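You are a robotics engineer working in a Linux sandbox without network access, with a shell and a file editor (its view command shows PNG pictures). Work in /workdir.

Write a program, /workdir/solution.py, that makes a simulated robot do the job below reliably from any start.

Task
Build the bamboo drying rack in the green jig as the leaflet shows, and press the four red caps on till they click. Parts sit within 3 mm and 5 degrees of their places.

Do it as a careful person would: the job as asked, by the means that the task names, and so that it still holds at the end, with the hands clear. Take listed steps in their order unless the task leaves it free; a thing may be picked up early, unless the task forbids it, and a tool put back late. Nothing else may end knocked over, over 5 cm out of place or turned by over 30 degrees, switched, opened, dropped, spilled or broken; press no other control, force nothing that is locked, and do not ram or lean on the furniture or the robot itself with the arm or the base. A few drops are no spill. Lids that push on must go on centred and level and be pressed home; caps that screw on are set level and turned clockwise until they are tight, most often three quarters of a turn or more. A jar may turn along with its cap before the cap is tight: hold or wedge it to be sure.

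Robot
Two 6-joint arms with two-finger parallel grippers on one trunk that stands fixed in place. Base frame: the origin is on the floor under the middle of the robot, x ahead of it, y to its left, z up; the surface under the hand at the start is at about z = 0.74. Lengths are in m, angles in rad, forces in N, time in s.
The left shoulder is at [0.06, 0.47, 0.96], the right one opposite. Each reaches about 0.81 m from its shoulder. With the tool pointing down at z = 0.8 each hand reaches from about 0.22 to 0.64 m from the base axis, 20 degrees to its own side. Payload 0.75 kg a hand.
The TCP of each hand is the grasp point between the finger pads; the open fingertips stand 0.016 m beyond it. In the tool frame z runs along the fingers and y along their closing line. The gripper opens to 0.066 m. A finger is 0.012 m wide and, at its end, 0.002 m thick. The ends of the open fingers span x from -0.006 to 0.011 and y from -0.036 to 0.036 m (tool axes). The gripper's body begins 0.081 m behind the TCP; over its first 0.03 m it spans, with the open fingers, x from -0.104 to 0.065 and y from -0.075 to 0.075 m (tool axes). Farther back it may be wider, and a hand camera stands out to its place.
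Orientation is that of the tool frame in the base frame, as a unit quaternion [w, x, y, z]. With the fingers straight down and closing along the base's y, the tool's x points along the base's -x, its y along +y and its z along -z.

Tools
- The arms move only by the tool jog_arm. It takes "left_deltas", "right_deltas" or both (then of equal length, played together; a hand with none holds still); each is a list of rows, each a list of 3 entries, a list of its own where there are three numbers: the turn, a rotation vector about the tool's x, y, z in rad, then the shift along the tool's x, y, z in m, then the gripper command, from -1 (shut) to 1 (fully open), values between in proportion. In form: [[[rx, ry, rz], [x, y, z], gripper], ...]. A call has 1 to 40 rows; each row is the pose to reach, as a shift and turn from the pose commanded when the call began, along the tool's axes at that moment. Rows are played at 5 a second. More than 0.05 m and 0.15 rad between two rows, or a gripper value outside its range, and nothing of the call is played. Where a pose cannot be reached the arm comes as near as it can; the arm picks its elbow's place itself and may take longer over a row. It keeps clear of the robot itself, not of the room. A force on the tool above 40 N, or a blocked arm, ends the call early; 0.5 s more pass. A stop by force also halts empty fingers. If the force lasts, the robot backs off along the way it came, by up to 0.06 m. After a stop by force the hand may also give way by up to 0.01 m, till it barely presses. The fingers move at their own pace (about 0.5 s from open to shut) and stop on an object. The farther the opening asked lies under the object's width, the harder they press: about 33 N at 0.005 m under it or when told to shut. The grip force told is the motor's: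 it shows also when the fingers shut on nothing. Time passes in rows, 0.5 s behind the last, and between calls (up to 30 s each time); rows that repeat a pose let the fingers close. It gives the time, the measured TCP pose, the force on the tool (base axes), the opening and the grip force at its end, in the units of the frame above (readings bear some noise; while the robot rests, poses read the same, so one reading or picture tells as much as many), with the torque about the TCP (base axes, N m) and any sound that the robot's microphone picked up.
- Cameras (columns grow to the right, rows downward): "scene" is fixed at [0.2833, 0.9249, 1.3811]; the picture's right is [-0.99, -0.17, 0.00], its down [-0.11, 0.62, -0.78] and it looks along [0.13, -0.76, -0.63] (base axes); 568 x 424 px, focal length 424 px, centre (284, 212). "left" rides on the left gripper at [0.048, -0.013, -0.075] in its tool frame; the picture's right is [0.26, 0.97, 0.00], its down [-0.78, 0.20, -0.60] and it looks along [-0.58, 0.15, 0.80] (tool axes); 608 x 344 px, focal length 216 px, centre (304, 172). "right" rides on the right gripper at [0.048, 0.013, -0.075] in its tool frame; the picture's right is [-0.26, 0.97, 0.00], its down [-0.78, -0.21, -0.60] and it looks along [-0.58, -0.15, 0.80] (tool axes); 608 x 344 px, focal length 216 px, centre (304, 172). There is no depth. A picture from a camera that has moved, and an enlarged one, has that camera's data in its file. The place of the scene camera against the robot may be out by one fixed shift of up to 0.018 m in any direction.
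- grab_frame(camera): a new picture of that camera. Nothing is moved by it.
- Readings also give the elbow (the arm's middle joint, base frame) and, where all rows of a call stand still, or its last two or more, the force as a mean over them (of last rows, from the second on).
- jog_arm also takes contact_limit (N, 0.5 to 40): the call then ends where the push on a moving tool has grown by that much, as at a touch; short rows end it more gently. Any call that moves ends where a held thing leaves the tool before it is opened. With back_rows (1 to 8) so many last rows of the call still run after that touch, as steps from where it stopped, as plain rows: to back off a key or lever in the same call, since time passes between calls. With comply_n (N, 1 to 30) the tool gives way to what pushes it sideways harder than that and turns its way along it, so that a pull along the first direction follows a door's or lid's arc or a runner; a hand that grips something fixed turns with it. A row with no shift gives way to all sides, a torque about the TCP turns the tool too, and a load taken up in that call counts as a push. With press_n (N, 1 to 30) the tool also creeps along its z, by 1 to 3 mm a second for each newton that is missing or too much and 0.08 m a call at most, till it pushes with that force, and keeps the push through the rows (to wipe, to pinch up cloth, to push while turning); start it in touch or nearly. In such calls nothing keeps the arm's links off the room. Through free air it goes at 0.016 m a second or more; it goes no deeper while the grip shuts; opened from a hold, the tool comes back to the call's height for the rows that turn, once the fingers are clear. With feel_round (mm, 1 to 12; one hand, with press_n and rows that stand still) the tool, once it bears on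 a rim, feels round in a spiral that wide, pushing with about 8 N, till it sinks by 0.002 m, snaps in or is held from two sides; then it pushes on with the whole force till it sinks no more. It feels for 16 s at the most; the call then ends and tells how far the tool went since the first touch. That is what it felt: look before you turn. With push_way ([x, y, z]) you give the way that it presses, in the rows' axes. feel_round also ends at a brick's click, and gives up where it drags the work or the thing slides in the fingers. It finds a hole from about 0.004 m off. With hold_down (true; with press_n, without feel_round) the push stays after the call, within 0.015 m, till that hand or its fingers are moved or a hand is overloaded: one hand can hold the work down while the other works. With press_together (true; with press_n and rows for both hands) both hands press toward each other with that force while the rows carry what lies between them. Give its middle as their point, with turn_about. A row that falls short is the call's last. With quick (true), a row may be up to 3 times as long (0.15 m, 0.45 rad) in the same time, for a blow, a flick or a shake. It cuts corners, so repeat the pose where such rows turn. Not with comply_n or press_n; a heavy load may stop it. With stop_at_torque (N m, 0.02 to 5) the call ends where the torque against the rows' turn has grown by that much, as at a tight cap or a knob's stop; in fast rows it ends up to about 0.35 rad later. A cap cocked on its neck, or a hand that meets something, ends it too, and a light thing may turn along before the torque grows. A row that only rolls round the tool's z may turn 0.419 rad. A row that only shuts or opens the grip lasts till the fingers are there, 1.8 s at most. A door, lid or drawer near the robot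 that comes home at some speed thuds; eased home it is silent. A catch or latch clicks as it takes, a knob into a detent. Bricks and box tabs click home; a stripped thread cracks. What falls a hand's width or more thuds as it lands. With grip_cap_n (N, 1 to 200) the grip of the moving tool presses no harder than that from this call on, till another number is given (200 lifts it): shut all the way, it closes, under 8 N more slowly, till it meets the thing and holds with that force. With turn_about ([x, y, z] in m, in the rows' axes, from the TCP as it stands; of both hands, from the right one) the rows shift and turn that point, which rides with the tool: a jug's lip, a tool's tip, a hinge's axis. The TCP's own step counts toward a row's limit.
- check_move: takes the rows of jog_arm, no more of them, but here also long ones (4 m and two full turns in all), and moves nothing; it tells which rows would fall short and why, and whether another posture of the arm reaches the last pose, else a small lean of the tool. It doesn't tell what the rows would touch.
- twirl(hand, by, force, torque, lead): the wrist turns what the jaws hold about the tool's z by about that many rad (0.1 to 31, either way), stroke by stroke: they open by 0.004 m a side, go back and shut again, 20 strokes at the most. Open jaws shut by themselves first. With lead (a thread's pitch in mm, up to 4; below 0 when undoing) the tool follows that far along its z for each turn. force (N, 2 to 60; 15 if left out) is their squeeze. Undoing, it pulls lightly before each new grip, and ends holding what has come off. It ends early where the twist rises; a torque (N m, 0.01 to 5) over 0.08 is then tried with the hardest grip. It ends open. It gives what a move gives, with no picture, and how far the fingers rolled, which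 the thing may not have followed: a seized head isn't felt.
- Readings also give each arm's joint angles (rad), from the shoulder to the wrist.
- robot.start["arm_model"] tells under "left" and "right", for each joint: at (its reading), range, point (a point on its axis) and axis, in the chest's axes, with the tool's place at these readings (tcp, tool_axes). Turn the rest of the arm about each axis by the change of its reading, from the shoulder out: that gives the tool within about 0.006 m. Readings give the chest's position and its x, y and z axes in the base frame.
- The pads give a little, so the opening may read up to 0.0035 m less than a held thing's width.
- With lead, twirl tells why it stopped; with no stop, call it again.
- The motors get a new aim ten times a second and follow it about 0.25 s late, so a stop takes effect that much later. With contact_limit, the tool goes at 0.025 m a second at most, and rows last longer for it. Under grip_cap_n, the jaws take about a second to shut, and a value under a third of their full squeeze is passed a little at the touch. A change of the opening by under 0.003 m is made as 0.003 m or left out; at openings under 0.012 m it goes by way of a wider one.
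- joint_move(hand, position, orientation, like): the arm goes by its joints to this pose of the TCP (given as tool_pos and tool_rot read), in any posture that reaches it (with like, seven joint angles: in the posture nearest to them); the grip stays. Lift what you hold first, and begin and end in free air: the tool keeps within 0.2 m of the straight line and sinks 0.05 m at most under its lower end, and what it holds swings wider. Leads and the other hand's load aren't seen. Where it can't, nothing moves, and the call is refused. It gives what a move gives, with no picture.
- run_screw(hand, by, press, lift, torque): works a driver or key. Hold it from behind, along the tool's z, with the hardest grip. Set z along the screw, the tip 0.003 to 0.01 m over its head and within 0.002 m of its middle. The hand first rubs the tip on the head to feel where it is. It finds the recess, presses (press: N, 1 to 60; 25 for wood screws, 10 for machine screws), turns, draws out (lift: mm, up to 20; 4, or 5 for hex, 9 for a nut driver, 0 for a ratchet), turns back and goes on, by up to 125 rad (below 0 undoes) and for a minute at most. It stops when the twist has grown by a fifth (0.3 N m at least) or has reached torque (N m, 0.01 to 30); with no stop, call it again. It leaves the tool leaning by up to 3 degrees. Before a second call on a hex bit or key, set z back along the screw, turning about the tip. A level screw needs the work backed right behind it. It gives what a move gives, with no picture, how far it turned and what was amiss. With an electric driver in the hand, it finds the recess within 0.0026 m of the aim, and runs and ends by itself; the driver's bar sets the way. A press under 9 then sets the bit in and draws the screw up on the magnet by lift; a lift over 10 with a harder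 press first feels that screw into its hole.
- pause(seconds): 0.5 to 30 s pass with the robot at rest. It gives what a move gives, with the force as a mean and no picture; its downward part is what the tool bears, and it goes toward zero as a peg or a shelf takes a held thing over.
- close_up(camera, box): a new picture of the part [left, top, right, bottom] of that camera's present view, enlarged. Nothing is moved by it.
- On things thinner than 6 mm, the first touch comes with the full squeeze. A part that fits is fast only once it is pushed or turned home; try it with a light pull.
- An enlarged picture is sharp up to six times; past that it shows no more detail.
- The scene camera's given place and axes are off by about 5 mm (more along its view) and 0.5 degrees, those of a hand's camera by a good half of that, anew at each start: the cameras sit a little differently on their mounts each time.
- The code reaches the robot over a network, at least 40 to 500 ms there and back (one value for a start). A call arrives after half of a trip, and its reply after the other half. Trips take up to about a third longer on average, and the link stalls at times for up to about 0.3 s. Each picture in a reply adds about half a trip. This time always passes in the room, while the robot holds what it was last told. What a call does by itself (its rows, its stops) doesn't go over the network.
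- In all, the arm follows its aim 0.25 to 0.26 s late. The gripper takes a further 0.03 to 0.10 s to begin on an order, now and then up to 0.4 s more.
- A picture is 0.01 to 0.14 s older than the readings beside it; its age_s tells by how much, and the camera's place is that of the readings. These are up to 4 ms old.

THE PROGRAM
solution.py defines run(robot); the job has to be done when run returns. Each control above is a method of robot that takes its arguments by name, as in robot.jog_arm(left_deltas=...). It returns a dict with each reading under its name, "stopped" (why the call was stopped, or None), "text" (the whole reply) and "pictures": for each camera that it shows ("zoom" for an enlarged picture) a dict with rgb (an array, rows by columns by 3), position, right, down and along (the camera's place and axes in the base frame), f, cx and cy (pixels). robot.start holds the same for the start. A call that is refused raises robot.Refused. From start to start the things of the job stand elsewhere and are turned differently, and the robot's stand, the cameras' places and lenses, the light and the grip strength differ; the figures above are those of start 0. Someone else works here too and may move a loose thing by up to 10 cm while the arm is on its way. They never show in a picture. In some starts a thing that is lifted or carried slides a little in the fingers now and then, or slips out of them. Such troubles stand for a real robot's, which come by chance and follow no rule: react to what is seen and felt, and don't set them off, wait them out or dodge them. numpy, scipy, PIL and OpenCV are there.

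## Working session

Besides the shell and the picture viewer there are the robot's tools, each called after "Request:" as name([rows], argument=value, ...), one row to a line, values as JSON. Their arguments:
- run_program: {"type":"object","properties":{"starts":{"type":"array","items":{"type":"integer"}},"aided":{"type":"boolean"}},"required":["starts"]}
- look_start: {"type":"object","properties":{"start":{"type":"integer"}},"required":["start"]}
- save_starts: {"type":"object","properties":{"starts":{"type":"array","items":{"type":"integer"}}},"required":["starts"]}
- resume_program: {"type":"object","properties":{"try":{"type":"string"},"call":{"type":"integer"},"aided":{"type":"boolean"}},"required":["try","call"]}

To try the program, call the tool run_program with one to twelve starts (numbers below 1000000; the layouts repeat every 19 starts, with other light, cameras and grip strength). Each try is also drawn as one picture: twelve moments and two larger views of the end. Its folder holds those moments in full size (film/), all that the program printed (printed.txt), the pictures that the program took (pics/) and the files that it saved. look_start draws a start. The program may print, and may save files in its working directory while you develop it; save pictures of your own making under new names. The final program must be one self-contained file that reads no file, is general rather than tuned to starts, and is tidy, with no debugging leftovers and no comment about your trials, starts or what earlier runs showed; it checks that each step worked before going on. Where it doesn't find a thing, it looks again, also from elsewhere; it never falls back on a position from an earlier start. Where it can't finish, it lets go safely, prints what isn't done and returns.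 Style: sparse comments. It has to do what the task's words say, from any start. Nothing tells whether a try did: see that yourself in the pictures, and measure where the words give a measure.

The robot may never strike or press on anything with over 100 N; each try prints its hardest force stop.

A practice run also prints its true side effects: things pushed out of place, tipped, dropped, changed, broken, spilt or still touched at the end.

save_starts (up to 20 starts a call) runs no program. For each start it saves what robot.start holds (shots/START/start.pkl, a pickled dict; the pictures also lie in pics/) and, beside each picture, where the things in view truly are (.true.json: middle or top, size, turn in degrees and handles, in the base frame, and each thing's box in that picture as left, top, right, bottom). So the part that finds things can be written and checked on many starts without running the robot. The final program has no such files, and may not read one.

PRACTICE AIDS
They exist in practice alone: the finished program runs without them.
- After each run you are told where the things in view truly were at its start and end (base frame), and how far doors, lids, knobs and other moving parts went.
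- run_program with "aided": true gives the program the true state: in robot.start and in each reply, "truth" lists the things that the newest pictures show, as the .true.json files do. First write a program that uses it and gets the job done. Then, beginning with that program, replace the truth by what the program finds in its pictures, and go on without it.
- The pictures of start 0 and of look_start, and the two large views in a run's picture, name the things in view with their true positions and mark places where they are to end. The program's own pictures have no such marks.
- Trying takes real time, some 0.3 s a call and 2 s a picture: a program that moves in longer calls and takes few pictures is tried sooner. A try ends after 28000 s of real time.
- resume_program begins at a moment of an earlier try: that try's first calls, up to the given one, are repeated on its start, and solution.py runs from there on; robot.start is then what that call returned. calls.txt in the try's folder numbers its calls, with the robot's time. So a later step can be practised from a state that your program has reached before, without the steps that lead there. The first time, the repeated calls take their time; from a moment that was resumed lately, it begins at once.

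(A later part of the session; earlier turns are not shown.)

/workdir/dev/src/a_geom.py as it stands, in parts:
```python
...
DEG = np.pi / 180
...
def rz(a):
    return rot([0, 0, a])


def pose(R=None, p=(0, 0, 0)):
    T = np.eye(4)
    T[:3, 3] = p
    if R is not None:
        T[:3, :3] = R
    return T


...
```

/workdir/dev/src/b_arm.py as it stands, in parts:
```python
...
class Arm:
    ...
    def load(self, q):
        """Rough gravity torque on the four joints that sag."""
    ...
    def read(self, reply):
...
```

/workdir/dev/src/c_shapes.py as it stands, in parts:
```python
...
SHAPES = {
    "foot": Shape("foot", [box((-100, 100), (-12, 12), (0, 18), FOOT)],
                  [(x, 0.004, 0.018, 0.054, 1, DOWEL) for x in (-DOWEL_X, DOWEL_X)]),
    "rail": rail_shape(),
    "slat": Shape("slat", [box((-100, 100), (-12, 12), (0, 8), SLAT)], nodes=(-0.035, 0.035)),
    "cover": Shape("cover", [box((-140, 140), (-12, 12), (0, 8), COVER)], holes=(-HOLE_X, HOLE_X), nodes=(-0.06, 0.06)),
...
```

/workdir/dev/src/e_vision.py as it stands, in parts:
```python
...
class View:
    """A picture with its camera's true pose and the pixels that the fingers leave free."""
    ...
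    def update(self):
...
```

Request:
run_program(starts=[0,1,2,3,5,6,7,8,9,10,11,12], aided=true)

```text
start 0: the program ran to its end; ended at 127 s after 85 calls; force stops 0; side effects: none; picture: runs/011_start0/film.png
truly, at the start (base frame, m): dowelled foot middle [0.515, 0.218, 0.767], turned 1.0 degrees; notched rail middle [0.383, 0.369, 0.748], turned -5.0 degrees; green cover strip middle [0.389, 0.441, 0.744], turned 4.0 degrees; dowelled foot middle [0.513, -0.012, 0.767], turned 2.0 degrees; notched rail middle [0.581, 0.332, 0.748], turned -97.0 degrees; green cover strip middle [0.388, 0.553, 0.756], turned -5.0 degrees; bamboo slat middle [0.373, -0.027, 0.756], turned 3.0 degrees; bamboo slat middle [0.378, -0.089, 0.756], turned -2.0 degrees; bamboo slat middle [0.359, -0.16, 0.756], turned 3.0 degrees; bamboo slat middle [0.367, -0.209, 0.756], turned 1.0 degrees; bamboo slat middle [0.355, -0.275, 0.756], turned -5.0 degrees; dowel cap middle [0.587, 0.136, 0.749], turned 10.0 degrees; dowel cap middle [0.504, -0.227, 0.749], turned -56.0 degrees; dowel cap middle [0.589, -0.096, 0.749], turned -69.0 degrees; dowel cap middle [0.606, -0.239, 0.749], turned -107.0 degrees; red cracker pack middle [0.31, -0.375, 0.75], turned -2.0 degrees
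truly, at the end (base frame, m): dowelled foot middle [0.515, 0.218, 0.767], turned 1.0 degrees; notched rail middle [0.383, 0.369, 0.748], turned -5.0 degrees; green cover strip middle [0.389, 0.441, 0.744], turned 4.0 degrees; dowelled foot middle [0.513, -0.012, 0.767], turned 2.0 degrees; notched rail middle [0.581, 0.332, 0.748], turned -97.0 degrees; green cover strip middle [0.388, 0.553, 0.756], turned -5.0 degrees; bamboo slat middle [0.373, -0.027, 0.756], turned 3.0 degrees; bamboo slat middle [0.378, -0.089, 0.756], turned -2.0 degrees; bamboo slat middle [0.359, -0.16, 0.756], turned 3.0 degrees; bamboo slat middle [0.367, -0.209, 0.756], turned 1.0 degrees; bamboo slat middle [0.355, -0.275, 0.756], turned -5.0 degrees; dowel cap middle [0.587, 0.136, 0.749], turned 10.0 degrees; dowel cap middle [0.504, -0.227, 0.749], turned -56.0 degrees; dowel cap middle [0.589, -0.096, 0.749], turned -69.0 degrees; dowel cap middle [0.606, -0.239, 0.749], turned -107.0 degrees; yellow cracker pack middle [0.31, -0.465, 0.75], turned 2.0 degrees
rough [0.375 0.19  0.752]
adjust 19 cost 81 jig [364.7 161.7 750.8] -0.69 [1.5 1.1 1.6 2.  1.8 3.3 3.  2.9 2.2 3.2 3.5 4.8 3.1 4.2 2.1 1.7 2.3 2.5 2.6]
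adjust 24 cost 104 jig [363.9 160.2 751.5] -0.78 [1.4 1.3 1.8 2.2 2.3 3.5 3.4 2.6 2.2 3.2 3.4 5.  3.6 4.1 2.2 1.7 3.  3.2 2.5 2.4 1.9 2.2 2.4 3. ]
adjust 24 cost 95 jig [363.8 160.1 751.4] -0.78 [1.5 1.2 1.8 2.1 2.4 2.9 3.2 2.6 2.4 3.2 3.4 4.5 3.4 4.1 2.1 1.5 2.3 3.2 2.4 2.3 1.7 2.3 2.5 2.9]
left [ 1.05  0.45 -0.42 -0.8  -1.62  2.42 -0.03  0.03  0.08 -0.11] [-0.5  1.5 -2.2] [-0.17  0.05  0.03]
right [-0.68 -0.25  0.52 -0.29  0.07  1.26  0.02 -0.    0.04  0.08] [ 3.5  1.  -5.1] [0.41 0.06 0.  ]
cpu 7.669935179000001

start 1: the program ran to its end; ended at 144 s after 85 calls; force stops 0; side effects: none; picture: runs/011_start1/film.png
truly, at the start (base frame, m): dowelled foot middle [0.644, 0.194, 0.767], turned -27.0 degrees; notched rail middle [0.428, 0.322, 0.748], turned -1.0 degrees; green cover strip middle [0.435, 0.437, 0.756], turned 0.0 degrees; dowelled foot middle [0.591, -0.06, 0.767], turned -33.0 degrees; notched rail middle [0.498, 0.378, 0.748], turned 3.0 degrees; green cover strip middle [0.537, 0.509, 0.755], turned -8.0 degrees; bamboo slat middle [0.392, -0.093, 0.756], turned 4.0 degrees; bamboo slat middle [0.405, -0.143, 0.756], turned 1.0 degrees; bamboo slat middle [0.366, -0.195, 0.756], turned -2.0 degrees; bamboo slat middle [0.401, -0.249, 0.756], turned 7.0 degrees; bamboo slat middle [0.405, -0.308, 0.756], turned -1.0 degrees; dowel cap middle [0.527, -0.181, 0.749], turned 7.0 degrees; dowel cap middle [0.583, -0.253, 0.749], turned -42.0 degrees; dowel cap middle [0.55, -0.296, 0.749], turned -140.0 degrees; dowel cap middle [0.643, -0.18, 0.749], turned -42.0 degrees; red cracker pack middle [0.36, -0.425, 0.75], turned -2.0 degrees
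truly, at the end (base frame, m): dowelled foot middle [0.644, 0.194, 0.767], turned -27.0 degrees; notched rail middle [0.428, 0.322, 0.748], turned -1.0 degrees; green cover strip middle [0.435, 0.437, 0.756], turned 0.0 degrees; dowelled foot middle [0.591, -0.06, 0.767], turned -33.0 degrees; notched rail middle [0.498, 0.378, 0.748], turned 3.0 degrees; green cover strip middle [0.537, 0.509, 0.755], turned -8.0 degrees; bamboo slat middle [0.392, -0.093, 0.756], turned 4.0 degrees; bamboo slat middle [0.405, -0.143, 0.756], turned 1.0 degrees; bamboo slat middle [0.366, -0.195, 0.756], turned -2.0 degrees; bamboo slat middle [0.401, -0.249, 0.756], turned 7.0 degrees; bamboo slat middle [0.405, -0.308, 0.756], turned -1.0 degrees; dowel cap middle [0.527, -0.181, 0.749], turned 7.0 degrees; dowel cap middle [0.583, -0.253, 0.749], turned -42.0 degrees; dowel cap middle [0.55, -0.296, 0.749], turned -140.0 degrees; dowel cap middle [0.643, -0.18, 0.749], turned -42.0 degrees; yellow cracker pack middle [0.36, -0.515, 0.75], turned 2.0 degrees
rough [0.425 0.11  0.752]
adjust 19 cost 107 jig [409.1 116.9 751.3] 0.8 [1.6 2.5 4.1 2.8 3.1 3.6 2.1 5.3 4.7 2.3 3.1 3.1 3.8 2.9 2.3 1.9 1.6 2.9 3.4]
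adjust 24 cost 138 jig [409.4 118.6 752.3] 0.81 [1.7 2.8 4.1 3.4 3.  3.5 2.4 5.7 4.  2.4 3.2 3.6 3.1 2.2 2.6 2.4 1.9 4.  4.  2.2 1.3 3.2 3.7 3.4]
adjust 24 cost 125 jig [409.4 118.8 752.5] 0.8 [1.7 2.8 4.  3.5 3.1 2.8 2.3 5.7 3.8 2.5 3.2 3.7 2.7 1.8 2.6 2.5 1.9 3.9 1.4 2.2 1.4 3.2 3.6 2.9]
left [-2.01 -0.41  0.03  3.36  2.33 -0.85  0.03  0.01  0.24 -0.16] [ 0.5  1.7 -6.3] [ 0.07 -0.11 -0.08]
right [-0.37 -0.17  0.02  2.29 -1.44 -2.94  0.    0.02  0.1  -0.22] [-2.6 -0.1 -0.3] [0.11 0.19 0.16]
cpu 7.549955731

start 2: the program ran to its end; ended at 136 s after 85 calls; force stops 0; side effects: none; picture: runs/011_start2/film.png
truly, at the start (base frame, m): dowelled foot middle [0.599, 0.233, 0.767], turned 171.0 degrees; notched rail middle [0.468, 0.417, 0.748], turned -5.0 degrees; green cover strip middle [0.435, 0.537, 0.756], turned 0.0 degrees; dowelled foot middle [0.682, -0.181, 0.767], turned 3.0 degrees; notched rail middle [0.409, 0.479, 0.748], turned -4.0 degrees; green cover strip middle [0.436, 0.579, 0.756], turned -1.0 degrees; bamboo slat middle [0.422, 0.023, 0.756], turned -4.0 degrees; bamboo slat middle [0.416, -0.039, 0.756], turned 1.0 degrees; bamboo slat middle [0.385, -0.092, 0.756], turned 2.0 degrees; bamboo slat middle [0.424, -0.154, 0.756], turned 6.0 degrees; bamboo slat middle [0.424, -0.212, 0.756], turned -4.0 degrees; dowel cap middle [0.62, 0.076, 0.749], turned -52.0 degrees; dowel cap middle [0.452, -0.287, 0.749], turned 157.0 degrees; dowel cap middle [0.559, -0.191, 0.749], turned -11.0 degrees; dowel cap middle [0.574, 0.101, 0.749], turned 41.0 degrees; red cracker pack middle [0.36, -0.325, 0.75], turned -2.0 degrees
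truly, at the end (base frame, m): dowelled foot middle [0.599, 0.233, 0.767], turned 171.0 degrees; notched rail middle [0.468, 0.417, 0.748], turned -5.0 degrees; green cover strip middle [0.435, 0.537, 0.756], turned 0.0 degrees; dowelled foot middle [0.682, -0.181, 0.767], turned 3.0 degrees; notched rail middle [0.409, 0.479, 0.748], turned -4.0 degrees; green cover strip middle [0.436, 0.579, 0.756], turned -1.0 degrees; bamboo slat middle [0.422, 0.023, 0.756], turned -4.0 degrees; bamboo slat middle [0.416, -0.039, 0.756], turned 1.0 degrees; bamboo slat middle [0.385, -0.092, 0.756], turned 2.0 degrees; bamboo slat middle [0.424, -0.154, 0.756], turned 6.0 degrees; bamboo slat middle [0.424, -0.212, 0.756], turned -4.0 degrees; dowel cap middle [0.62, 0.076, 0.749], turned -52.0 degrees; dowel cap middle [0.452, -0.287, 0.749], turned 157.0 degrees; dowel cap middle [0.559, -0.191, 0.749], turned -11.0 degrees; dowel cap middle [0.574, 0.101, 0.749], turned 41.0 degrees; yellow cracker pack middle [0.36, -0.415, 0.75], turned 2.0 degrees
rough [0.395 0.215 0.752]
adjust 19 cost 91 jig [408.9 214.5 753. ] 0.04 [3.  0.9 3.5 2.6 3.7 3.2 4.  1.  2.3 1.7 3.  3.1 4.1 2.5 2.5 1.7 4.9 2.7 2.6]
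adjust 24 cost 113 jig [408.3 213.3 753.2] -0.07 [2.9 0.8 3.7 2.7 3.9 3.2 4.  1.  2.4 1.7 3.  3.3 3.7 3.2 3.5 2.8 4.  2.1 3.8 2.4 2.6 2.  1.8 2.6]
adjust 24 cost 111 jig [408.3 213.4 753.2] -0.06 [2.9 0.8 3.9 2.4 4.  3.3 3.9 1.  2.3 1.7 2.9 3.2 3.5 3.6 3.  2.7 3.9 2.2 3.9 2.4 2.5 2.  1.8 2.5]
left [ 0.57  0.15 -0.44 -0.57  1.09 -4.67 -0.04  0.02  0.15  0.02] [-2.8 -2.1 -4.2] [0.46 0.16 0.19]
right [-0.31 -0.21  0.26  0.6   0.66 -1.03  0.01 -0.   -0.04 -0.  ] [ 2.1  1.  -7. ] [ 0.32 -0.21 -0.19]
cpu 8.642799188000001

start 3: the program ran to its end; ended at 136 s after 85 calls; force stops 0; side effects: none; picture: runs/011_start3/film.png
truly, at the start (base frame, m): dowelled foot middle [0.596, 0.17, 0.767], turned 180.0 degrees; notched rail middle [0.474, 0.316, 0.748], turned -7.0 degrees; green cover strip middle [0.436, 0.432, 0.756], turned 4.0 degrees; dowelled foot middle [0.61, -0.051, 0.767], turned 34.0 degrees; notched rail middle [0.405, 0.377, 0.748], turned 1.0 degrees; green cover strip middle [0.404, 0.532, 0.744], turned 0.0 degrees; bamboo slat middle [0.397, -0.097, 0.756], turned 2.0 degrees; bamboo slat middle [0.405, -0.146, 0.756], turned 0.0 degrees; bamboo slat middle [0.429, -0.201, 0.756], turned -5.0 degrees; bamboo slat middle [0.392, -0.266, 0.756], turned -1.0 degrees; bamboo slat middle [0.405, -0.308, 0.756], turned 0.0 degrees; dowel cap middle [0.533, -0.328, 0.749], turned -180.0 degrees; dowel cap middle [0.327, -0.367, 0.749], turned -70.0 degrees; dowel cap middle [0.571, -0.195, 0.749], turned 135.0 degrees; dowel cap middle [0.427, -0.351, 0.749], turned 98.0 degrees; red cracker pack middle [0.36, -0.425, 0.75], turned -2.0 degrees
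truly, at the end (base frame, m): dowelled foot middle [0.596, 0.17, 0.767], turned 180.0 degrees; notched rail middle [0.474, 0.316, 0.748], turned -7.0 degrees; green cover strip middle [0.436, 0.432, 0.756], turned 4.0 degrees; dowelled foot middle [0.61, -0.051, 0.767], turned 34.0 degrees; notched rail middle [0.405, 0.377, 0.748], turned 1.0 degrees; green cover strip middle [0.404, 0.532, 0.744], turned 0.0 degrees; bamboo slat middle [0.397, -0.097, 0.756], turned 2.0 degrees; bamboo slat middle [0.405, -0.146, 0.756], turned 0.0 degrees; bamboo slat middle [0.429, -0.201, 0.756], turned -5.0 degrees; bamboo slat middle [0.392, -0.266, 0.756], turned -1.0 degrees; bamboo slat middle [0.405, -0.308, 0.756], turned 0.0 degrees; dowel cap middle [0.533, -0.328, 0.749], turned -180.0 degrees; dowel cap middle [0.327, -0.367, 0.749], turned -70.0 degrees; dowel cap middle [0.571, -0.195, 0.749], turned 135.0 degrees; dowel cap middle [0.427, -0.351, 0.749], turned 98.0 degrees; yellow cracker pack middle [0.36, -0.515, 0.75], turned 2.0 degrees
rough [0.43  0.09  0.752]
adjust 19 cost 87 jig [413.2 116.2 750.5] 0.01 [2.2 2.8 4.3 2.5 5.1 3.8 1.6 1.1 3.8 1.8 3.1 4.2 2.9 2.8 2.1 2.5 1.9 1.4 2.1]
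adjust 24 cost 123 jig [413.6 117.5 751.1] 0.04 [2.3 2.8 4.5 2.7 5.1 3.8 1.2 1.  3.9 1.4 2.9 4.4 3.2 3.3 2.2 3.8 2.4 2.1 2.4 1.7 2.8 3.8 4.2 2.7]
adjust 24 cost 116 jig [413.6 117.5 751.4] 0.05 [2.4 2.9 4.4 2.8 4.5 3.  1.1 1.  3.8 1.2 2.9 4.3 3.2 3.2 2.2 3.8 2.3 2.2 2.4 1.7 2.8 3.8 4.1 2.7]
left [-0.35 -0.16  0.31 -0.08 -0.94 -3.04  0.01  0.02  0.18 -0.09] [3.5 0.2 1.2] [0.03 0.04 0.  ]
right [-0.4  -0.25  0.13  1.42 -1.57 -0.49 -0.02  0.01  0.14 -0.1 ] [-1.2  0.5  2.9] [0.44 0.01 0.02]
cpu 7.646918115

start 5: the program ran to its end; ended at 144 s after 85 calls; force stops 0; side effects: none; picture: runs/011_start5/film.png
truly, at the start (base frame, m): dowelled foot middle [0.589, 0.156, 0.767], turned -17.0 degrees; notched rail middle [0.444, 0.327, 0.748], turned 0.0 degrees; green cover strip middle [0.43, 0.439, 0.756], turned 2.0 degrees; dowelled foot middle [0.578, -0.11, 0.767], turned -10.0 degrees; notched rail middle [0.447, 0.371, 0.748], turned 0.0 degrees; green cover strip middle [0.402, 0.495, 0.756], turned 4.0 degrees; bamboo slat middle [0.423, -0.1, 0.756], turned 1.0 degrees; bamboo slat middle [0.403, -0.153, 0.756], turned 1.0 degrees; bamboo slat middle [0.404, -0.212, 0.756], turned 0.0 degrees; bamboo slat middle [0.414, -0.269, 0.756], turned 0.0 degrees; bamboo slat middle [0.435, -0.338, 0.753], turned 15.0 degrees; dowel cap middle [0.645, -0.111, 0.749], turned 174.0 degrees; dowel cap middle [0.392, -0.05, 0.749], turned 160.0 degrees; dowel cap middle [0.659, 0.112, 0.749], turned 101.0 degrees; dowel cap middle [0.62, -0.29, 0.749], turned -46.0 degrees; red cracker pack middle [0.36, -0.425, 0.75], turned -2.0 degrees
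truly, at the end (base frame, m): dowelled foot middle [0.589, 0.156, 0.767], turned -17.0 degrees; notched rail middle [0.444, 0.327, 0.748], turned 0.0 degrees; green cover strip middle [0.43, 0.439, 0.756], turned 2.0 degrees; dowelled foot middle [0.578, -0.11, 0.767], turned -10.0 degrees; notched rail middle [0.447, 0.371, 0.748], turned 0.0 degrees; green cover strip middle [0.402, 0.495, 0.756], turned 4.0 degrees; bamboo slat middle [0.423, -0.1, 0.756], turned 1.0 degrees; bamboo slat middle [0.403, -0.153, 0.756], turned 1.0 degrees; bamboo slat middle [0.404, -0.212, 0.756], turned 0.0 degrees; bamboo slat middle [0.414, -0.269, 0.756], turned 0.0 degrees; bamboo slat middle [0.435, -0.338, 0.753], turned 15.0 degrees; dowel cap middle [0.645, -0.111, 0.749], turned 174.0 degrees; dowel cap middle [0.392, -0.05, 0.749], turned 160.0 degrees; dowel cap middle [0.659, 0.112, 0.749], turned 101.0 degrees; dowel cap middle [0.62, -0.29, 0.749], turned -46.0 degrees; yellow cracker pack middle [0.36, -0.515, 0.75], turned 2.0 degrees
rough [0.42  0.13  0.752]
adjust 23 cost 268 jig [409.6 120.5 750.9] 0.25 [3.5 4.7 5.1 7.9 6.9 3.9 5.  8.  4.2 4.8 5.6 4.3 1.5 3.1 3.1 2.4 2.6 2.1 4.  2.9 6.1 4.4 4. ]
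adjust 23 cost 232 jig [409.8 120.8 750.7] 0.33 [3.4 4.6 5.4 5.4 4.9 3.7 5.1 8.2 4.  4.5 5.7 4.1 2.5 3.  3.6 2.7 3.  2.2 3.6 2.6 4.5 4.3 3.7]
left [ 1.7   0.95 -0.26 -6.72  1.32  0.72 -0.04 -0.04  0.05  0.21] [-0.2 -1.5  1.3] [-0.21  0.03  0.02]
right [-0.35  0.86 -0.41  2.07 -1.05  0.07 -0.04 -0.03  0.06  0.27] [0.7 3.  3.3] [-0.47 -0.3  -0.23]
cpu 8.631994881

start 6: the program ran to its end; ended at 147 s after 85 calls; force stops 0; side effects: none; picture: runs/011_start6/film.png
truly, at the start (base frame, m): dowelled foot middle [0.51, 0.135, 0.767], turned 10.0 degrees; notched rail middle [0.394, 0.365, 0.748], turned 0.0 degrees; green cover strip middle [0.415, 0.469, 0.756], turned 1.0 degrees; dowelled foot middle [0.601, 0.265, 0.767], turned 165.0 degrees; notched rail middle [0.383, 0.417, 0.748], turned 1.0 degrees; green cover strip middle [0.419, 0.538, 0.756], turned 11.0 degrees; bamboo slat middle [0.399, -0.028, 0.754], turned -3.0 degrees; bamboo slat middle [0.36, -0.077, 0.756], turned -2.0 degrees; bamboo slat middle [0.469, -0.154, 0.752], turned 3.0 degrees; bamboo slat middle [0.359, -0.216, 0.756], turned -1.0 degrees; bamboo slat middle [0.438, -0.287, 0.752], turned -4.0 degrees; dowel cap middle [0.619, -0.077, 0.749], turned 89.0 degrees; dowel cap middle [0.492, -0.225, 0.749], turned -139.0 degrees; dowel cap middle [0.61, 0.075, 0.749], turned -43.0 degrees; dowel cap middle [0.627, -0.026, 0.749], turned 143.0 degrees; red cracker pack middle [0.31, -0.375, 0.75], turned -2.0 degrees
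truly, at the end (base frame, m): dowelled foot middle [0.51, 0.135, 0.767], turned 10.0 degrees; notched rail middle [0.394, 0.365, 0.748], turned 0.0 degrees; green cover strip middle [0.415, 0.469, 0.756], turned 1.0 degrees; dowelled foot middle [0.601, 0.265, 0.767], turned 165.0 degrees; notched rail middle [0.383, 0.417, 0.748], turned 1.0 degrees; green cover strip middle [0.419, 0.538, 0.756], turned 11.0 degrees; bamboo slat middle [0.399, -0.028, 0.754], turned -3.0 degrees; bamboo slat middle [0.36, -0.077, 0.756], turned -2.0 degrees; bamboo slat middle [0.469, -0.154, 0.752], turned 3.0 degrees; bamboo slat middle [0.359, -0.216, 0.756], turned -1.0 degrees; bamboo slat middle [0.438, -0.287, 0.752], turned -4.0 degrees; dowel cap middle [0.619, -0.077, 0.749], turned 89.0 degrees; dowel cap middle [0.492, -0.225, 0.749], turned -139.0 degrees; dowel cap middle [0.61, 0.075, 0.749], turned -43.0 degrees; dowel cap middle [0.627, -0.026, 0.749], turned 143.0 degrees; yellow cracker pack middle [0.31, -0.465, 0.75], turned 2.0 degrees
rough [0.36  0.175 0.752]
adjust 19 cost 95 jig [363.4 161.9 751.3] -0.53 [1.8 2.2 2.4 3.2 3.6 5.2 3.2 4.6 1.5 0.9 2.7 2.2 4.6 1.7 2.4 2.  3.4 2.6 2.8]
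adjust 24 cost 124 jig [363.5 161.1 752.4] -0.43 [2.1 2.3 2.3 3.5 3.9 5.6 3.4 4.6 1.6 1.1 2.9 2.  3.9 2.9 3.  2.3 3.1 2.2 3.8 3.1 1.9 3.6 2.6 2.7]
adjust 24 cost 119 jig [363.7 161.2 752.3] -0.42 [2.1 2.4 2.3 3.6 4.1 5.5 3.2 4.5 1.6 1.1 3.  2.  2.8 2.7 3.1 1.9 3.  2.2 3.9 3.  2.1 3.6 2.6 2.7]
left [ 0.47  0.33 -0.41  0.51 -1.26  0.21 -0.04  0.   -0.09 -0.  ] [0.8 0.7 0.1] [ 0.26 -0.07 -0.06]
right [ 0.73  0.53 -0.22 -3.37  0.16 -0.88 -0.01 -0.03  0.15  0.31] [ 1.5  2.2 -1. ] [ 0.33 -0.35 -0.29]
cpu 8.324738813

start 7: the program ran to its end; ended at 162 s after 85 calls; force stops 0; side effects: none; picture: runs/011_start7/film.png
truly, at the start (base frame, m): dowelled foot middle [0.614, 0.13, 0.767], turned 167.0 degrees; notched rail middle [0.442, 0.322, 0.748], turned -1.0 degrees; green cover strip middle [0.435, 0.437, 0.756], turned 0.0 degrees; dowelled foot middle [0.713, -0.276, 0.767], turned -4.0 degrees; notched rail middle [0.42, 0.385, 0.748], turned 5.0 degrees; green cover strip middle [0.466, 0.535, 0.744], turned 0.0 degrees; bamboo slat middle [0.392, -0.091, 0.756], turned 6.0 degrees; bamboo slat middle [0.404, -0.148, 0.756], turned -1.0 degrees; bamboo slat middle [0.405, -0.2, 0.756], turned 0.0 degrees; bamboo slat middle [0.364, -0.247, 0.754], turned 1.0 degrees; bamboo slat middle [0.446, -0.301, 0.754], turned 0.0 degrees; dowel cap middle [0.639, -0.241, 0.749], turned -11.0 degrees; dowel cap middle [0.534, -0.162, 0.749], turned -163.0 degrees; dowel cap middle [0.539, -0.37, 0.749], turned 46.0 degrees; dowel cap middle [0.671, -0.097, 0.749], turned 159.0 degrees; red cracker pack middle [0.36, -0.425, 0.75], turned -2.0 degrees
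truly, at the end (base frame, m): dowelled foot middle [0.614, 0.13, 0.767], turned 167.0 degrees; notched rail middle [0.442, 0.322, 0.748], turned -1.0 degrees; green cover strip middle [0.435, 0.437, 0.756], turned 0.0 degrees; dowelled foot middle [0.713, -0.276, 0.767], turned -4.0 degrees; notched rail middle [0.42, 0.385, 0.748], turned 5.0 degrees; green cover strip middle [0.466, 0.535, 0.744], turned 0.0 degrees; bamboo slat middle [0.392, -0.091, 0.756], turned 6.0 degrees; bamboo slat middle [0.404, -0.148, 0.756], turned -1.0 degrees; bamboo slat middle [0.405, -0.2, 0.756], turned 0.0 degrees; bamboo slat middle [0.364, -0.247, 0.754], turned 1.0 degrees; bamboo slat middle [0.446, -0.301, 0.754], turned 0.0 degrees; dowel cap middle [0.639, -0.241, 0.749], turned -11.0 degrees; dowel cap middle [0.534, -0.162, 0.749], turned -163.0 degrees; dowel cap middle [0.539, -0.37, 0.749], turned 46.0 degrees; dowel cap middle [0.671, -0.097, 0.749], turned 159.0 degrees; yellow cracker pack middle [0.36, -0.515, 0.75], turned 2.0 degrees
truly, parts that move: noodle cracker box right front ear turns from 90 (shut) to 0 (open) degrees: -0 at the start, -0 to -0 on the way, -0 at the end; noodle cracker box inner wall turns from 90 (shut) to 0 (open) degrees: -0 at the start, -0 to -0 on the way, -0 at the end; noodle cracker box wall top turns from 90 (shut) to 0 (open) degrees: -0 at the start, -0 to -0 on the way, -0 at the end
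rough [0.425 0.08  0.752]
adjust 22 cost 122 jig [414.  113.4 752. ] -0.72 [2.5 2.2 3.7 5.4 2.3 3.1 3.5 3.2 5.1 4.  2.4 1.9 2.3 0.7 3.  4.5 1.  3.2 2.6 3.3 3.2 2.9]
adjust 23 cost 131 jig [413.9 113.3 752.1] -0.72 [2.5 2.2 3.3 4.1 2.3 3.2 3.8 3.6 5.1 4.3 5.1 2.3 1.9 2.2 0.6 3.  4.5 1.1 3.2 2.6 3.3 3.2 2.8]
left [ 1.37  0.36 -0.06 -3.02 -1.73  0.81 -0.01 -0.01  0.12  0.  ] [0.3 0.7 2.2] [0.11 0.08 0.05]
right [-1.55  0.2  -0.28  2.76  0.58 -1.61 -0.02 -0.01  0.02  0.09] [0.8 1.1 1.1] [0.12 0.1  0.05]
cpu 8.151931334

start 8: the program ran to its end; ended at 154 s after 85 calls; force stops 0; side effects: none; picture: runs/011_start8/film.png
truly, at the start (base frame, m): dowelled foot middle [0.629, 0.348, 0.767], turned 4.0 degrees; notched rail middle [0.469, 0.52, 0.748], turned 6.0 degrees; green cover strip middle [0.433, 0.648, 0.756], turned 1.0 degrees; dowelled foot middle [0.578, 0.003, 0.767], turned 28.0 degrees; notched rail middle [0.46, 0.575, 0.748], turned 0.0 degrees; green cover strip middle [0.469, 0.726, 0.75], turned 0.0 degrees; bamboo slat middle [0.405, 0.108, 0.756], turned 0.0 degrees; bamboo slat middle [0.405, 0.054, 0.756], turned 0.0 degrees; bamboo slat middle [0.405, 0.0, 0.756], turned 0.0 degrees; bamboo slat middle [0.391, -0.055, 0.756], turned 7.0 degrees; bamboo slat middle [0.405, -0.108, 0.756], turned 0.0 degrees; dowel cap middle [0.404, 0.146, 0.749], turned 91.0 degrees; dowel cap middle [0.323, -0.162, 0.749], turned 75.0 degrees; dowel cap middle [0.548, -0.17, 0.749], turned 88.0 degrees; red cracker pack middle [0.36, -0.225, 0.75], turned -2.0 degrees; yellow cracker pack middle [0.36, -0.315, 0.75], turned 2.0 degrees
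truly, at the end (base frame, m): dowelled foot middle [0.629, 0.348, 0.767], turned 4.0 degrees; notched rail middle [0.469, 0.52, 0.748], turned 6.0 degrees; green cover strip middle [0.433, 0.648, 0.756], turned 1.0 degrees; dowelled foot middle [0.578, 0.003, 0.767], turned 28.0 degrees; notched rail middle [0.46, 0.575, 0.748], turned 0.0 degrees; green cover strip middle [0.469, 0.726, 0.75], turned 0.0 degrees; bamboo slat middle [0.405, 0.108, 0.756], turned 0.0 degrees; bamboo slat middle [0.405, 0.054, 0.756], turned 0.0 degrees; bamboo slat middle [0.405, 0.0, 0.756], turned 0.0 degrees; bamboo slat middle [0.391, -0.055, 0.756], turned 7.0 degrees; bamboo slat middle [0.405, -0.108, 0.756], turned 0.0 degrees; dowel cap middle [0.404, 0.146, 0.749], turned 91.0 degrees; dowel cap middle [0.634, 0.17, 0.749], turned -1.0 degrees; dowel cap middle [0.323, -0.162, 0.749], turned 75.0 degrees; dowel cap middle [0.548, -0.17, 0.749], turned 88.0 degrees; noodle cracker box right front ear middle [0.325, -0.466, 0.741], turned to -0.0 degrees (shut 90.0, open 0.0)
truly, parts that move: noodle cracker box right front ear turns from 90 (shut) to 0 (open) degrees: -0 at the start, -0 to -0 on the way, -0 at the end; noodle cracker box right side turns from 90 (shut) to 0 (open) degrees: 0 at the start, 0 to 0 on the way, 0 at the end
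rough [0.405 0.33  0.752]
adjust 19 cost 90 jig [414.  317.3 751.8] 0.1 [2.  1.1 3.7 1.5 4.7 3.2 2.9 2.5 1.6 4.9 2.7 3.6 4.6 3.3 2.1 2.3 2.  0.8 1.9]
adjust 24 cost 106 jig [414.1 317.3 751.9] 0.16 [2.  1.1 3.6 1.5 4.7 3.2 2.8 2.6 1.6 4.9 2.8 3.7 4.4 3.8 2.1 2.4 2.9 1.2 1.2 1.4 1.6 3.6 1.8 2. ]
adjust 24 cost 85 jig [414.1 317.3 752.6] 0.16 [2.2 0.9 3.4 1.4 2.6 3.1 2.7 2.9 1.8 2.5 2.2 3.  4.5 3.7 2.1 2.5 3.  1.3 1.2 1.3 1.5 3.3 1.6 1.9]
left [ 0.35 -0.19  0.41 -1.57 -1.39  1.63 -0.01 -0.02 -0.26 -0.18] [-1.1 -0.8  4.5] [-0.07  0.16  0.13]
right [ 0.83  0.07 -0.57 -1.27 -1.27 -4.01  0.01  0.    0.18  0.26] [ 1.5  3.6 -0.6] [0.33 0.09 0.02]
cpu 8.389962663

start 9: the program ran to its end; ended at 152 s after 88 calls; force stops 0; side effects: none; picture: runs/011_start9/film.png
truly, at the start (base frame, m): dowelled foot middle [0.618, 0.14, 0.767], turned 21.0 degrees; notched rail middle [0.494, 0.33, 0.748], turned -1.0 degrees; green cover strip middle [0.435, 0.437, 0.756], turned 0.0 degrees; dowelled foot middle [0.618, -0.098, 0.767], turned 18.0 degrees; notched rail middle [0.453, 0.39, 0.748], turned 3.0 degrees; green cover strip middle [0.436, 0.485, 0.756], turned 4.0 degrees; bamboo slat middle [0.385, -0.09, 0.756], turned -1.0 degrees; bamboo slat middle [0.408, -0.146, 0.756], turned 1.0 degrees; bamboo slat middle [0.408, -0.201, 0.756], turned 1.0 degrees; bamboo slat middle [0.403, -0.254, 0.756], turned 4.0 degrees; bamboo slat middle [0.463, -0.307, 0.756], turned 4.0 degrees; dowel cap middle [0.666, -0.322, 0.749], turned -45.0 degrees; dowel cap middle [0.543, 0.113, 0.749], turned 81.0 degrees; dowel cap middle [0.544, -0.225, 0.749], turned 40.0 degrees; dowel cap middle [0.626, -0.261, 0.749], turned 19.0 degrees; red cracker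 pack middle [0.36, -0.425, 0.75], turned -2.0 degrees
truly, at the end (base frame, m): dowelled foot middle [0.618, 0.14, 0.767], turned 21.0 degrees; notched rail middle [0.494, 0.33, 0.748], turned -1.0 degrees; green cover strip middle [0.435, 0.437, 0.756], turned 0.0 degrees; dowelled foot middle [0.618, -0.098, 0.767], turned 18.0 degrees; notched rail middle [0.453, 0.39, 0.748], turned 3.0 degrees; green cover strip middle [0.436, 0.485, 0.756], turned 4.0 degrees; bamboo slat middle [0.385, -0.09, 0.756], turned -1.0 degrees; bamboo slat middle [0.408, -0.146, 0.756], turned 1.0 degrees; bamboo slat middle [0.408, -0.201, 0.756], turned 1.0 degrees; bamboo slat middle [0.403, -0.254, 0.756], turned 4.0 degrees; bamboo slat middle [0.463, -0.307, 0.756], turned 4.0 degrees; dowel cap middle [0.666, -0.322, 0.749], turned -45.0 degrees; dowel cap middle [0.544, -0.225, 0.749], turned 40.0 degrees; dowel cap middle [0.626, -0.261, 0.749], turned 19.0 degrees; yellow cracker pack middle [0.36, -0.515, 0.75], turned 2.0 degrees; red cracker pack middle [0.36, -0.425, 0.75], turned -2.0 degrees
rough [0.395 0.11  0.752]
adjust 19 cost 111 jig [411.  116.7 751.5] -0.05 [2.1 2.  2.  1.6 3.4 3.5 3.3 2.1 3.8 4.4 3.8 3.2 3.  3.3 2.9 2.3 4.5 2.7 6.1]
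adjust 24 cost 140 jig [411.2 116.5 751.8] 0.06 [2.  2.4 2.2 1.7 3.1 3.8 3.1 2.2 3.8 4.5 3.8 3.8 2.6 2.7 2.8 2.2 4.9 3.3 6.1 2.1 2.7 5.1 2.8 1.6]
adjust 24 cost 119 jig [411.1 116.4 751.8] 0.02 [2.  2.3 2.2 1.7 3.1 3.6 3.  2.1 3.7 4.7 2.8 3.6 2.6 2.4 2.7 2.2 4.7 3.3 2.7 2.1 2.7 5.1 2.9 1.7]
left [ 0.85  0.53 -0.27 -2.51  0.05  0.8  -0.03 -0.01  0.02  0.08] [ 0.5  0.2 -4.7] [ 0.14 -0.12 -0.1 ]
right [ 0.17  0.01  0.41  0.08 -1.43  3.05 -0.01 -0.01 -0.07  0.25] [-2.  -0.   0.7] [ 0.21 -0.04  0.02]
cpu 8.577287965

start 10: the program ran to its end; ended at 146 s after 85 calls; force stops 0; side effects: none; picture: runs/011_start10/film.png
truly, at the start (base frame, m): dowelled foot middle [0.449, 0.424, 0.767], turned 99.0 degrees; notched rail middle [0.412, 0.361, 0.748], turned 1.0 degrees; green cover strip middle [0.466, 0.493, 0.756], turned 4.0 degrees; dowelled foot middle [0.564, -0.044, 0.767], turned -8.0 degrees; notched rail middle [0.637, 0.349, 0.748], turned 89.0 degrees; green cover strip middle [0.411, 0.581, 0.751], turned 8.0 degrees; bamboo slat middle [0.422, -0.057, 0.756], turned 0.0 degrees; bamboo slat middle [0.405, -0.096, 0.756], turned 0.0 degrees; bamboo slat middle [0.388, -0.153, 0.756], turned 2.0 degrees; bamboo slat middle [0.41, -0.204, 0.756], turned -5.0 degrees; bamboo slat middle [0.417, -0.298, 0.751], turned -7.0 degrees; dowel cap middle [0.382, -0.015, 0.749], turned 179.0 degrees; dowel cap middle [0.57, -0.191, 0.749], turned -26.0 degrees; dowel cap middle [0.619, -0.119, 0.749], turned -156.0 degrees; dowel cap middle [0.627, -0.227, 0.749], turned -23.0 degrees; red cracker pack middle [0.36, -0.375, 0.75], turned -2.0 degrees
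truly, at the end (base frame, m): dowelled foot middle [0.449, 0.424, 0.767], turned 99.0 degrees; notched rail middle [0.412, 0.361, 0.748], turned 1.0 degrees; green cover strip middle [0.466, 0.493, 0.756], turned 4.0 degrees; dowelled foot middle [0.564, -0.044, 0.767], turned -8.0 degrees; notched rail middle [0.637, 0.349, 0.748], turned 89.0 degrees; green cover strip middle [0.411, 0.581, 0.751], turned 8.0 degrees; bamboo slat middle [0.422, -0.057, 0.756], turned 0.0 degrees; bamboo slat middle [0.405, -0.096, 0.756], turned 0.0 degrees; bamboo slat middle [0.388, -0.153, 0.756], turned 2.0 degrees; bamboo slat middle [0.41, -0.204, 0.756], turned -5.0 degrees; bamboo slat middle [0.417, -0.298, 0.751], turned -7.0 degrees; dowel cap middle [0.382, -0.015, 0.749], turned 179.0 degrees; dowel cap middle [0.57, -0.191, 0.749], turned -26.0 degrees; dowel cap middle [0.619, -0.119, 0.749], turned -156.0 degrees; dowel cap middle [0.627, -0.227, 0.749], turned -23.0 degrees; yellow cracker pack middle [0.36, -0.465, 0.75], turned 2.0 degrees
rough [0.4   0.175 0.752]
adjust 19 cost 109 jig [412.5 166.4 751.5] -0.48 [2.4 1.7 3.9 1.9 4.4 5.1 1.9 3.8 2.9 5.3 4.3 4.3 1.4 3.2 2.1 1.6 1.7 2.8 2.8]
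adjust 24 cost 158 jig [412.1 164.8 753.1] -0.39 [2.6 1.9 3.6 2.6 4.6 4.9 2.4 4.2 3.6 5.6 4.7 4.6 2.7 2.7 3.4 1.2 3.2 3.7 1.7 3.9 2.3 2.7 3.4 4.3]
adjust 24 cost 155 jig [412.2 164.6 752.8] -0.4 [2.5 1.9 3.5 2.7 4.6 5.  1.8 4.4 3.8 5.5 4.7 4.6 2.2 2.7 3.2 1.2 3.2 3.6 1.6 4.  2.2 2.6 3.4 4.2]
left [ 1.38  0.1  -0.08 -3.27 -1.5   1.38 -0.01 -0.    0.04  0.17] [-1.7  0.6 -1.4] [-0.1   0.09  0.08]
right [ 0.15  0.34 -0.46 -0.83  0.78 -2.93 -0.03  0.    0.13  0.1 ] [1.4 2.6 6.1] [0.04 0.19 0.11]
cpu 8.282340141

start 11: the program ran to its end; ended at 154 s after 85 calls; force stops 0; side effects: none; picture: runs/011_start11/film.png
truly, at the start (base frame, m): dowelled foot middle [0.633, 0.24, 0.767], turned -175.0 degrees; notched rail middle [0.41, 0.32, 0.748], turned -3.0 degrees; green cover strip middle [0.435, 0.437, 0.756], turned 0.0 degrees; dowelled foot middle [0.563, 0.126, 0.767], turned 180.0 degrees; notched rail middle [0.41, 0.38, 0.748], turned -5.0 degrees; green cover strip middle [0.436, 0.491, 0.756], turned 4.0 degrees; bamboo slat middle [0.405, -0.092, 0.756], turned 0.0 degrees; bamboo slat middle [0.386, -0.149, 0.756], turned 5.0 degrees; bamboo slat middle [0.405, -0.2, 0.756], turned 0.0 degrees; bamboo slat middle [0.402, -0.266, 0.756], turned 0.0 degrees; bamboo slat middle [0.38, -0.312, 0.756], turned 2.0 degrees; dowel cap middle [0.628, -0.124, 0.749], turned -136.0 degrees; dowel cap middle [0.47, -0.05, 0.749], turned -128.0 degrees; dowel cap middle [0.583, -0.199, 0.749], turned -103.0 degrees; dowel cap middle [0.597, -0.263, 0.749], turned 68.0 degrees; red cracker pack middle [0.36, -0.425, 0.75], turned -2.0 degrees
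truly, at the end (base frame, m): dowelled foot middle [0.633, 0.24, 0.767], turned -175.0 degrees; notched rail middle [0.41, 0.32, 0.748], turned -3.0 degrees; green cover strip middle [0.435, 0.437, 0.756], turned 0.0 degrees; dowelled foot middle [0.563, 0.126, 0.767], turned 180.0 degrees; notched rail middle [0.41, 0.38, 0.748], turned -5.0 degrees; green cover strip middle [0.436, 0.491, 0.756], turned 4.0 degrees; bamboo slat middle [0.405, -0.092, 0.756], turned 0.0 degrees; bamboo slat middle [0.386, -0.149, 0.756], turned 5.0 degrees; bamboo slat middle [0.405, -0.2, 0.756], turned 0.0 degrees; bamboo slat middle [0.402, -0.266, 0.756], turned 0.0 degrees; bamboo slat middle [0.38, -0.312, 0.756], turned 2.0 degrees; dowel cap middle [0.628, -0.124, 0.749], turned -136.0 degrees; dowel cap middle [0.47, -0.05, 0.749], turned -128.0 degrees; dowel cap middle [0.583, -0.199, 0.749], turned -103.0 degrees; dowel cap middle [0.597, -0.263, 0.749], turned 68.0 degrees; yellow cracker pack middle [0.36, -0.515, 0.75], turned 2.0 degrees
rough [0.405 0.13  0.752]
adjust 19 cost 179 jig [407.2 118.9 749.9] 0.03 [4.6 3.3 4.3 6.3 5.9 5.6 4.9 6.  3.9 3.1 6.4 2.6 4.3 2.5 1.9 1.7 2.3 2.4 3.8]
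adjust 24 cost 224 jig [406.9 117.8 750.7] 0.09 [4.5 3.8 4.5 6.3 5.7 5.5 4.8 6.1 4.1 3.4 6.4 3.  2.9 2.7 3.2 1.6 2.1 2.4 4.5 3.1 3.6 2.7 3.7 5.6]
adjust 24 cost 206 jig [406.7 117.9 750.5] 0.07 [4.4 3.7 4.4 6.3 5.5 5.6 5.1 5.1 4.3 3.7 6.4 3.1 2.9 2.8 3.1 1.7 2.4 2.3 4.6 3.1 2.7 2.6 3.8 2.5]
left [ 0.74  0.33  0.31 -2.96  0.77  0.93 -0.   -0.02 -0.13  0.18] [-4.6  0.2  0. ] [0.01 0.33 0.31]
right [ 0.16  0.29 -0.21  0.62  0.59  0.1  -0.02 -0.05  0.04  0.21] [ 1.6 -0.5  0.4] [0.03 0.19 0.11]
cpu 8.131258887

start 12: the program ran to its end; ended at 143 s after 85 calls; force stops 0; side effects: none; picture: runs/011_start12/film.png
truly, at the start (base frame, m): dowelled foot middle [0.567, 0.186, 0.767], turned -3.0 degrees; notched rail middle [0.417, 0.329, 0.748], turned 0.0 degrees; green cover strip middle [0.467, 0.434, 0.756], turned 4.0 degrees; dowelled foot middle [0.637, 0.26, 0.767], turned -174.0 degrees; notched rail middle [0.415, 0.371, 0.748], turned 0.0 degrees; green cover strip middle [0.435, 0.493, 0.756], turned 0.0 degrees; bamboo slat middle [0.418, -0.073, 0.756], turned 1.0 degrees; bamboo slat middle [0.463, -0.132, 0.756], turned -3.0 degrees; bamboo slat middle [0.398, -0.191, 0.756], turned -8.0 degrees; bamboo slat middle [0.408, -0.251, 0.756], turned -2.0 degrees; bamboo slat middle [0.424, -0.297, 0.756], turned -2.0 degrees; dowel cap middle [0.599, -0.032, 0.749], turned 80.0 degrees; dowel cap middle [0.593, -0.14, 0.749], turned -95.0 degrees; dowel cap middle [0.556, -0.301, 0.749], turned 124.0 degrees; dowel cap middle [0.564, -0.344, 0.749], turned 44.0 degrees
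truly, at the end (base frame, m): dowelled foot middle [0.567, 0.186, 0.767], turned -3.0 degrees; notched rail middle [0.417, 0.329, 0.748], turned 0.0 degrees; green cover strip middle [0.467, 0.434, 0.756], turned 4.0 degrees; dowelled foot middle [0.637, 0.26, 0.767], turned -174.0 degrees; notched rail middle [0.415, 0.371, 0.748], turned 0.0 degrees; green cover strip middle [0.435, 0.493, 0.756], turned 0.0 degrees; bamboo slat middle [0.418, -0.073, 0.756], turned 1.0 degrees; bamboo slat middle [0.463, -0.132, 0.756], turned -3.0 degrees; bamboo slat middle [0.398, -0.191, 0.756], turned -8.0 degrees; bamboo slat middle [0.408, -0.251, 0.756], turned -2.0 degrees; bamboo slat middle [0.424, -0.297, 0.756], turned -2.0 degrees; dowel cap middle [0.599, -0.032, 0.749], turned 80.0 degrees; dowel cap middle [0.593, -0.14, 0.749], turned -95.0 degrees; dowel cap middle [0.556, -0.301, 0.749], turned 124.0 degrees; dowel cap middle [0.564, -0.344, 0.749], turned 44.0 degrees; yellow cracker pack middle [0.36, -0.515, 0.75], turned 2.0 degrees
rough [0.42  0.135 0.752]
adjust 19 cost 131 jig [408.1 115.1 750.9] -0.55 [2.7 2.  4.1 4.9 4.5 3.8 2.9 2.6 3.7 2.9 2.4 4.4 4.1 2.3 3.5 2.4 3.5 4.3 2.4]
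adjust 24 cost 198 jig [409.1 114.3 751. ] -0.3 [2.7 2.5 4.6 5.1 4.6 4.6 2.8 2.7 4.6 3.4 2.3 5.1 3.5 2.  3.3 2.9 4.8 3.3 1.2 4.3 3.9 5.4 3.4 4.8]
adjust 24 cost 197 jig [409.2 114.3 750.9] -0.31 [2.6 2.6 4.7 5.1 4.6 4.5 3.  2.6 4.5 3.4 2.2 4.9 3.5 2.9 3.3 3.1 4.9 3.3 1.2 4.4 4.  4.7 3.4 4.8]
left [ 1.58  0.66 -0.29 -3.68  0.29 -3.97 -0.04 -0.04  0.08  0.09] [-0.6  2.3 -2.3] [-0.09  0.4   0.33]
right [ 0.73  1.24 -0.47 -3.04  0.71  6.47 -0.06 -0.05 -0.15  0.17] [ 0.9  5.2 -6.9] [ 0.21 -0.25 -0.16]
cpu 8.084641496
```

```bash
cd /workdir && python -c "
import pickle
d=pickle.load(open('runs/011_start6/views.pkl','rb'))
for t in d['truth']: print({k:v for k,v in t.items() if k not in('box','boxes')})
print(len(d['views']),d['n0'])
" | cut -c1-260; ls runs/011_start6/pics | head -100 | tr '\n' ' '
```

```text
{'name': 'dowelled foot', 'centre': [0.51, 0.135, 0.767], 'size': [0.024, 0.2, 0.054], 'yaw': 10.0, 'tilt': 0, 'foot_top_z': [0.74, 0.794]}
{'name': 'notched rail', 'centre': [0.394, 0.365, 0.748], 'size': [0.28, 0.024, 0.016], 'yaw': 0.0, 'tilt': 0, 'foot_top_z': [0.74, 0.756]}
{'name': 'green cover strip', 'centre': [0.415, 0.469, 0.756], 'size': [0.28, 0.024, 0.008], 'yaw': 1.0, 'tilt': 0, 'foot_top_z': [0.752, 0.76]}
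{'name': 'dowelled foot', 'centre': [0.601, 0.265, 0.767], 'size': [0.024, 0.2, 0.054], 'yaw': 165.0, 'tilt': 0, 'foot_top_z': [0.74, 0.794]}
{'name': 'notched rail', 'centre': [0.383, 0.417, 0.748], 'size': [0.28, 0.024, 0.016], 'yaw': 1.0, 'tilt': 0, 'foot_top_z': [0.74, 0.756]}
{'name': 'green cover strip', 'centre': [0.419, 0.538, 0.756], 'size': [0.28, 0.024, 0.008], 'yaw': 11.0, 'tilt': 0, 'foot_top_z': [0.752, 0.76]}
{'name': 'bamboo slat', 'centre': [0.399, -0.028, 0.754], 'size': [0.2, 0.024, 0.008], 'yaw': -3.0, 'tilt': 6, 'foot_top_z': [0.74, 0.769]}
{'name': 'bamboo slat', 'centre': [0.36, -0.077, 0.756], 'size': [0.2, 0.024, 0.008], 'yaw': -2.0, 'tilt': 0, 'foot_top_z': [0.752, 0.76]}
{'name': 'bamboo slat', 'centre': [0.469, -0.154, 0.752], 'size': [0.2, 0.024, 0.008], 'yaw': 3.0, 'tilt': 5, 'foot_top_z': [0.74, 0.765]}
{'name': 'bamboo slat', 'centre': [0.359, -0.216, 0.756], 'size': [0.2, 0.024, 0.008], 'yaw': -1.0, 'tilt': 0, 'foot_top_z': [0.752, 0.76]}
{'name': 'bamboo slat', 'centre': [0.438, -0.287, 0.752], 'size': [0.2, 0.024, 0.008], 'yaw': -4.0, 'tilt': 50, 'foot_top_z': [0.74, 0.763]}
{'name': 'dowel cap', 'centre': [0.619, -0.077, 0.749], 'size': [0.019, 0.019, 0.018], 'yaw': 89.0, 'tilt': 0, 'foot_top_z': [0.74, 0.758]}
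{'name': 'dowel cap', 'centre': [0.492, -0.225, 0.749], 'size': [0.019, 0.019, 0.018], 'yaw': -139.0, 'tilt': 0, 'foot_top_z': [0.74, 0.758]}
{'name': 'dowel cap', 'centre': [0.61, 0.075, 0.749], 'size': [0.019, 0.019, 0.018], 'yaw': -43.0, 'tilt': 0, 'foot_top_z': [0.74, 0.758]}
{'name': 'dowel cap', 'centre': [0.627, -0.026, 0.749], 'size': [0.019, 0.019, 0.018], 'yaw': 143.0, 'tilt': 0, 'foot_top_z': [0.74, 0.758]}
{'name': 'red cracker pack', 'centre': [0.31, -0.375, 0.75], 'size': [0.125, 0.052, 0.02], 'yaw': -2.0, 'tilt': 0, 'foot_top_z': [0.74, 0.76]}
{'name': 'yellow cracker pack', 'centre': [0.31, -0.465, 0.75], 'size': [0.125, 0.052, 0.02], 'yaw': 2.0, 'tilt': 0, 'foot_top_z': [0.74, 0.76]}
{'name': 'green cracker pack', 'centre': [0.465, -0.42, 0.75], 'size': [0.125, 0.052, 0.02], 'yaw': -87.0, 'tilt': 0, 'foot_top_z': [0.74, 0.76]}
43 25
000_left.json 000_left.png 000_right.json 000_right.png 000_scene.json 000_scene.png 004_scene.json 004_scene.png 007_zoom.json 007_zoom.png 009_zoom.json 009_zoom.png 012_zoom.json 012_zoom.png 014_zoom.json 014_zoom.png 017_zoom.json 017_zoom.png 019_zoom.json 019_zoom.png 022_zoom.json 022_zoom.png 024_zoom.json 024_zoom.png 027_zoom.json 027_zoom.png 029_zoom.json 029_zoom.png 032_zoom.json 032_zoom.png 035_zoom.json 035_zoom.png 039_zoom.json 039_zoom.png 041_zoom.json 041_zoom.png 044_zoom.json 044_zoom.png 046_zoom.json 046_zoom.png 049_zoom.json 049_zoom.png 051_zoom.json 051_zoom.png 054_zoom.json 054_zoom.png 056_zoom.json 056_zoom.png 059_zoom.json 059_zoom.png 061_zoom.json 061_zoom.png 063_zoom.json 063_zoom.png 066_zoom.json 066_zoom.png 071_left.json 071_left.png 073_left.json 073_left.png 074_zoom.json 074_zoom.png 076_left.json 076_left.png 079_left.json 079_left.png 080_zoom.json 080_zoom.png 083_left.json 083_left.png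 085_left.json 085_left.png 086_zoom.json 086_zoom.png 088_left.json 088_left.png 091_left.json 091_left.png 092_zoom.json 092_zoom.png 095_right.json 095_right.png 098_right.json 098_right.png 099_zoom.json 099_zoom.png 101_right.json 101_right.png 103_right.json 103_right.png 104_zoom.json 104_zoom.png 
```

```bash
cd /workdir && cat > dev/lib.py <<'E'
import pickle,glob,sys,os
import numpy as np
np.set_printoptions(precision=4,suppress=True,linewidth=200)
def trace(*a): pass
_src=''.join(open(f).read() for f in sorted(glob.glob('/workdir/dev/src/*.py')))
exec(compile(_src,'src','exec'))
def load_views(path):
    d=pickle.load(open(path+'/views.pkl','rb'))
    vs=[]
    for v in d['views']:
        w=View.__new__(View); w.__dict__.update(v); w.arm=None; w.size=np.array(w.rgb.shape[1::-1]); vs.append(w)
    d['views']=vs
    return d
KIND={'dowelled foot':'foot','notched rail':'rail','green cover strip':'cover','bamboo slat':'slat','dowel cap':'cap'}
def truth_pose(t):
    k=KIND[t['name']]; h={'foot':.054}.get(k,SHAPES[k].height)
    return k,pose(rz((t['yaw']+(90 if k=='foot' else 0))*DEG),np.array(t['centre'])-[0,0,h/2])
def save(ims,name='a',cols=3,scale=1):
    H=max(i.shape[0] for i in ims);W=max(i.shape[1] for i in ims)
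    rows=(len(ims)+cols-1)//cols
    o=np.zeros((rows*H,min(cols,len(ims))*W,3),np.uint8)
    for j,i in enumerate(ims): o[j//cols*H:j//cols*H+i.shape[0],j%cols*W:j%cols*W+i.shape[1]]=i
    if scale!=1: o=cv2.resize(o,None,fx=scale,fy=scale,interpolation=cv2.INTER_AREA if scale<1 else cv2.INTER_LINEAR)
    cv2.imwrite('/workdir/pics/%s.png'%name,o[...,::-1])
E
python - <<'E'
exec(open('dev/lib.py').read())
ims=[]
for s,i in((6,0),(6,4),(6,5),(6,12),(1,4),(5,4),(7,4),(11,4),(12,4)):
    d=load_views('runs/011_start%d'%s); v=d['views'][d['n0']+i]
    im=v.rgb.copy(); 
    c,_=cv2.findContours(1-v.free,cv2.RETR_LIST,cv2.CHAIN_APPROX_SIMPLE); cv2.drawContours(im,c,-1,(255,0,255),1)
    ims.append(im)
save(ims,cols=3)
E
```

```text
(no output)
```

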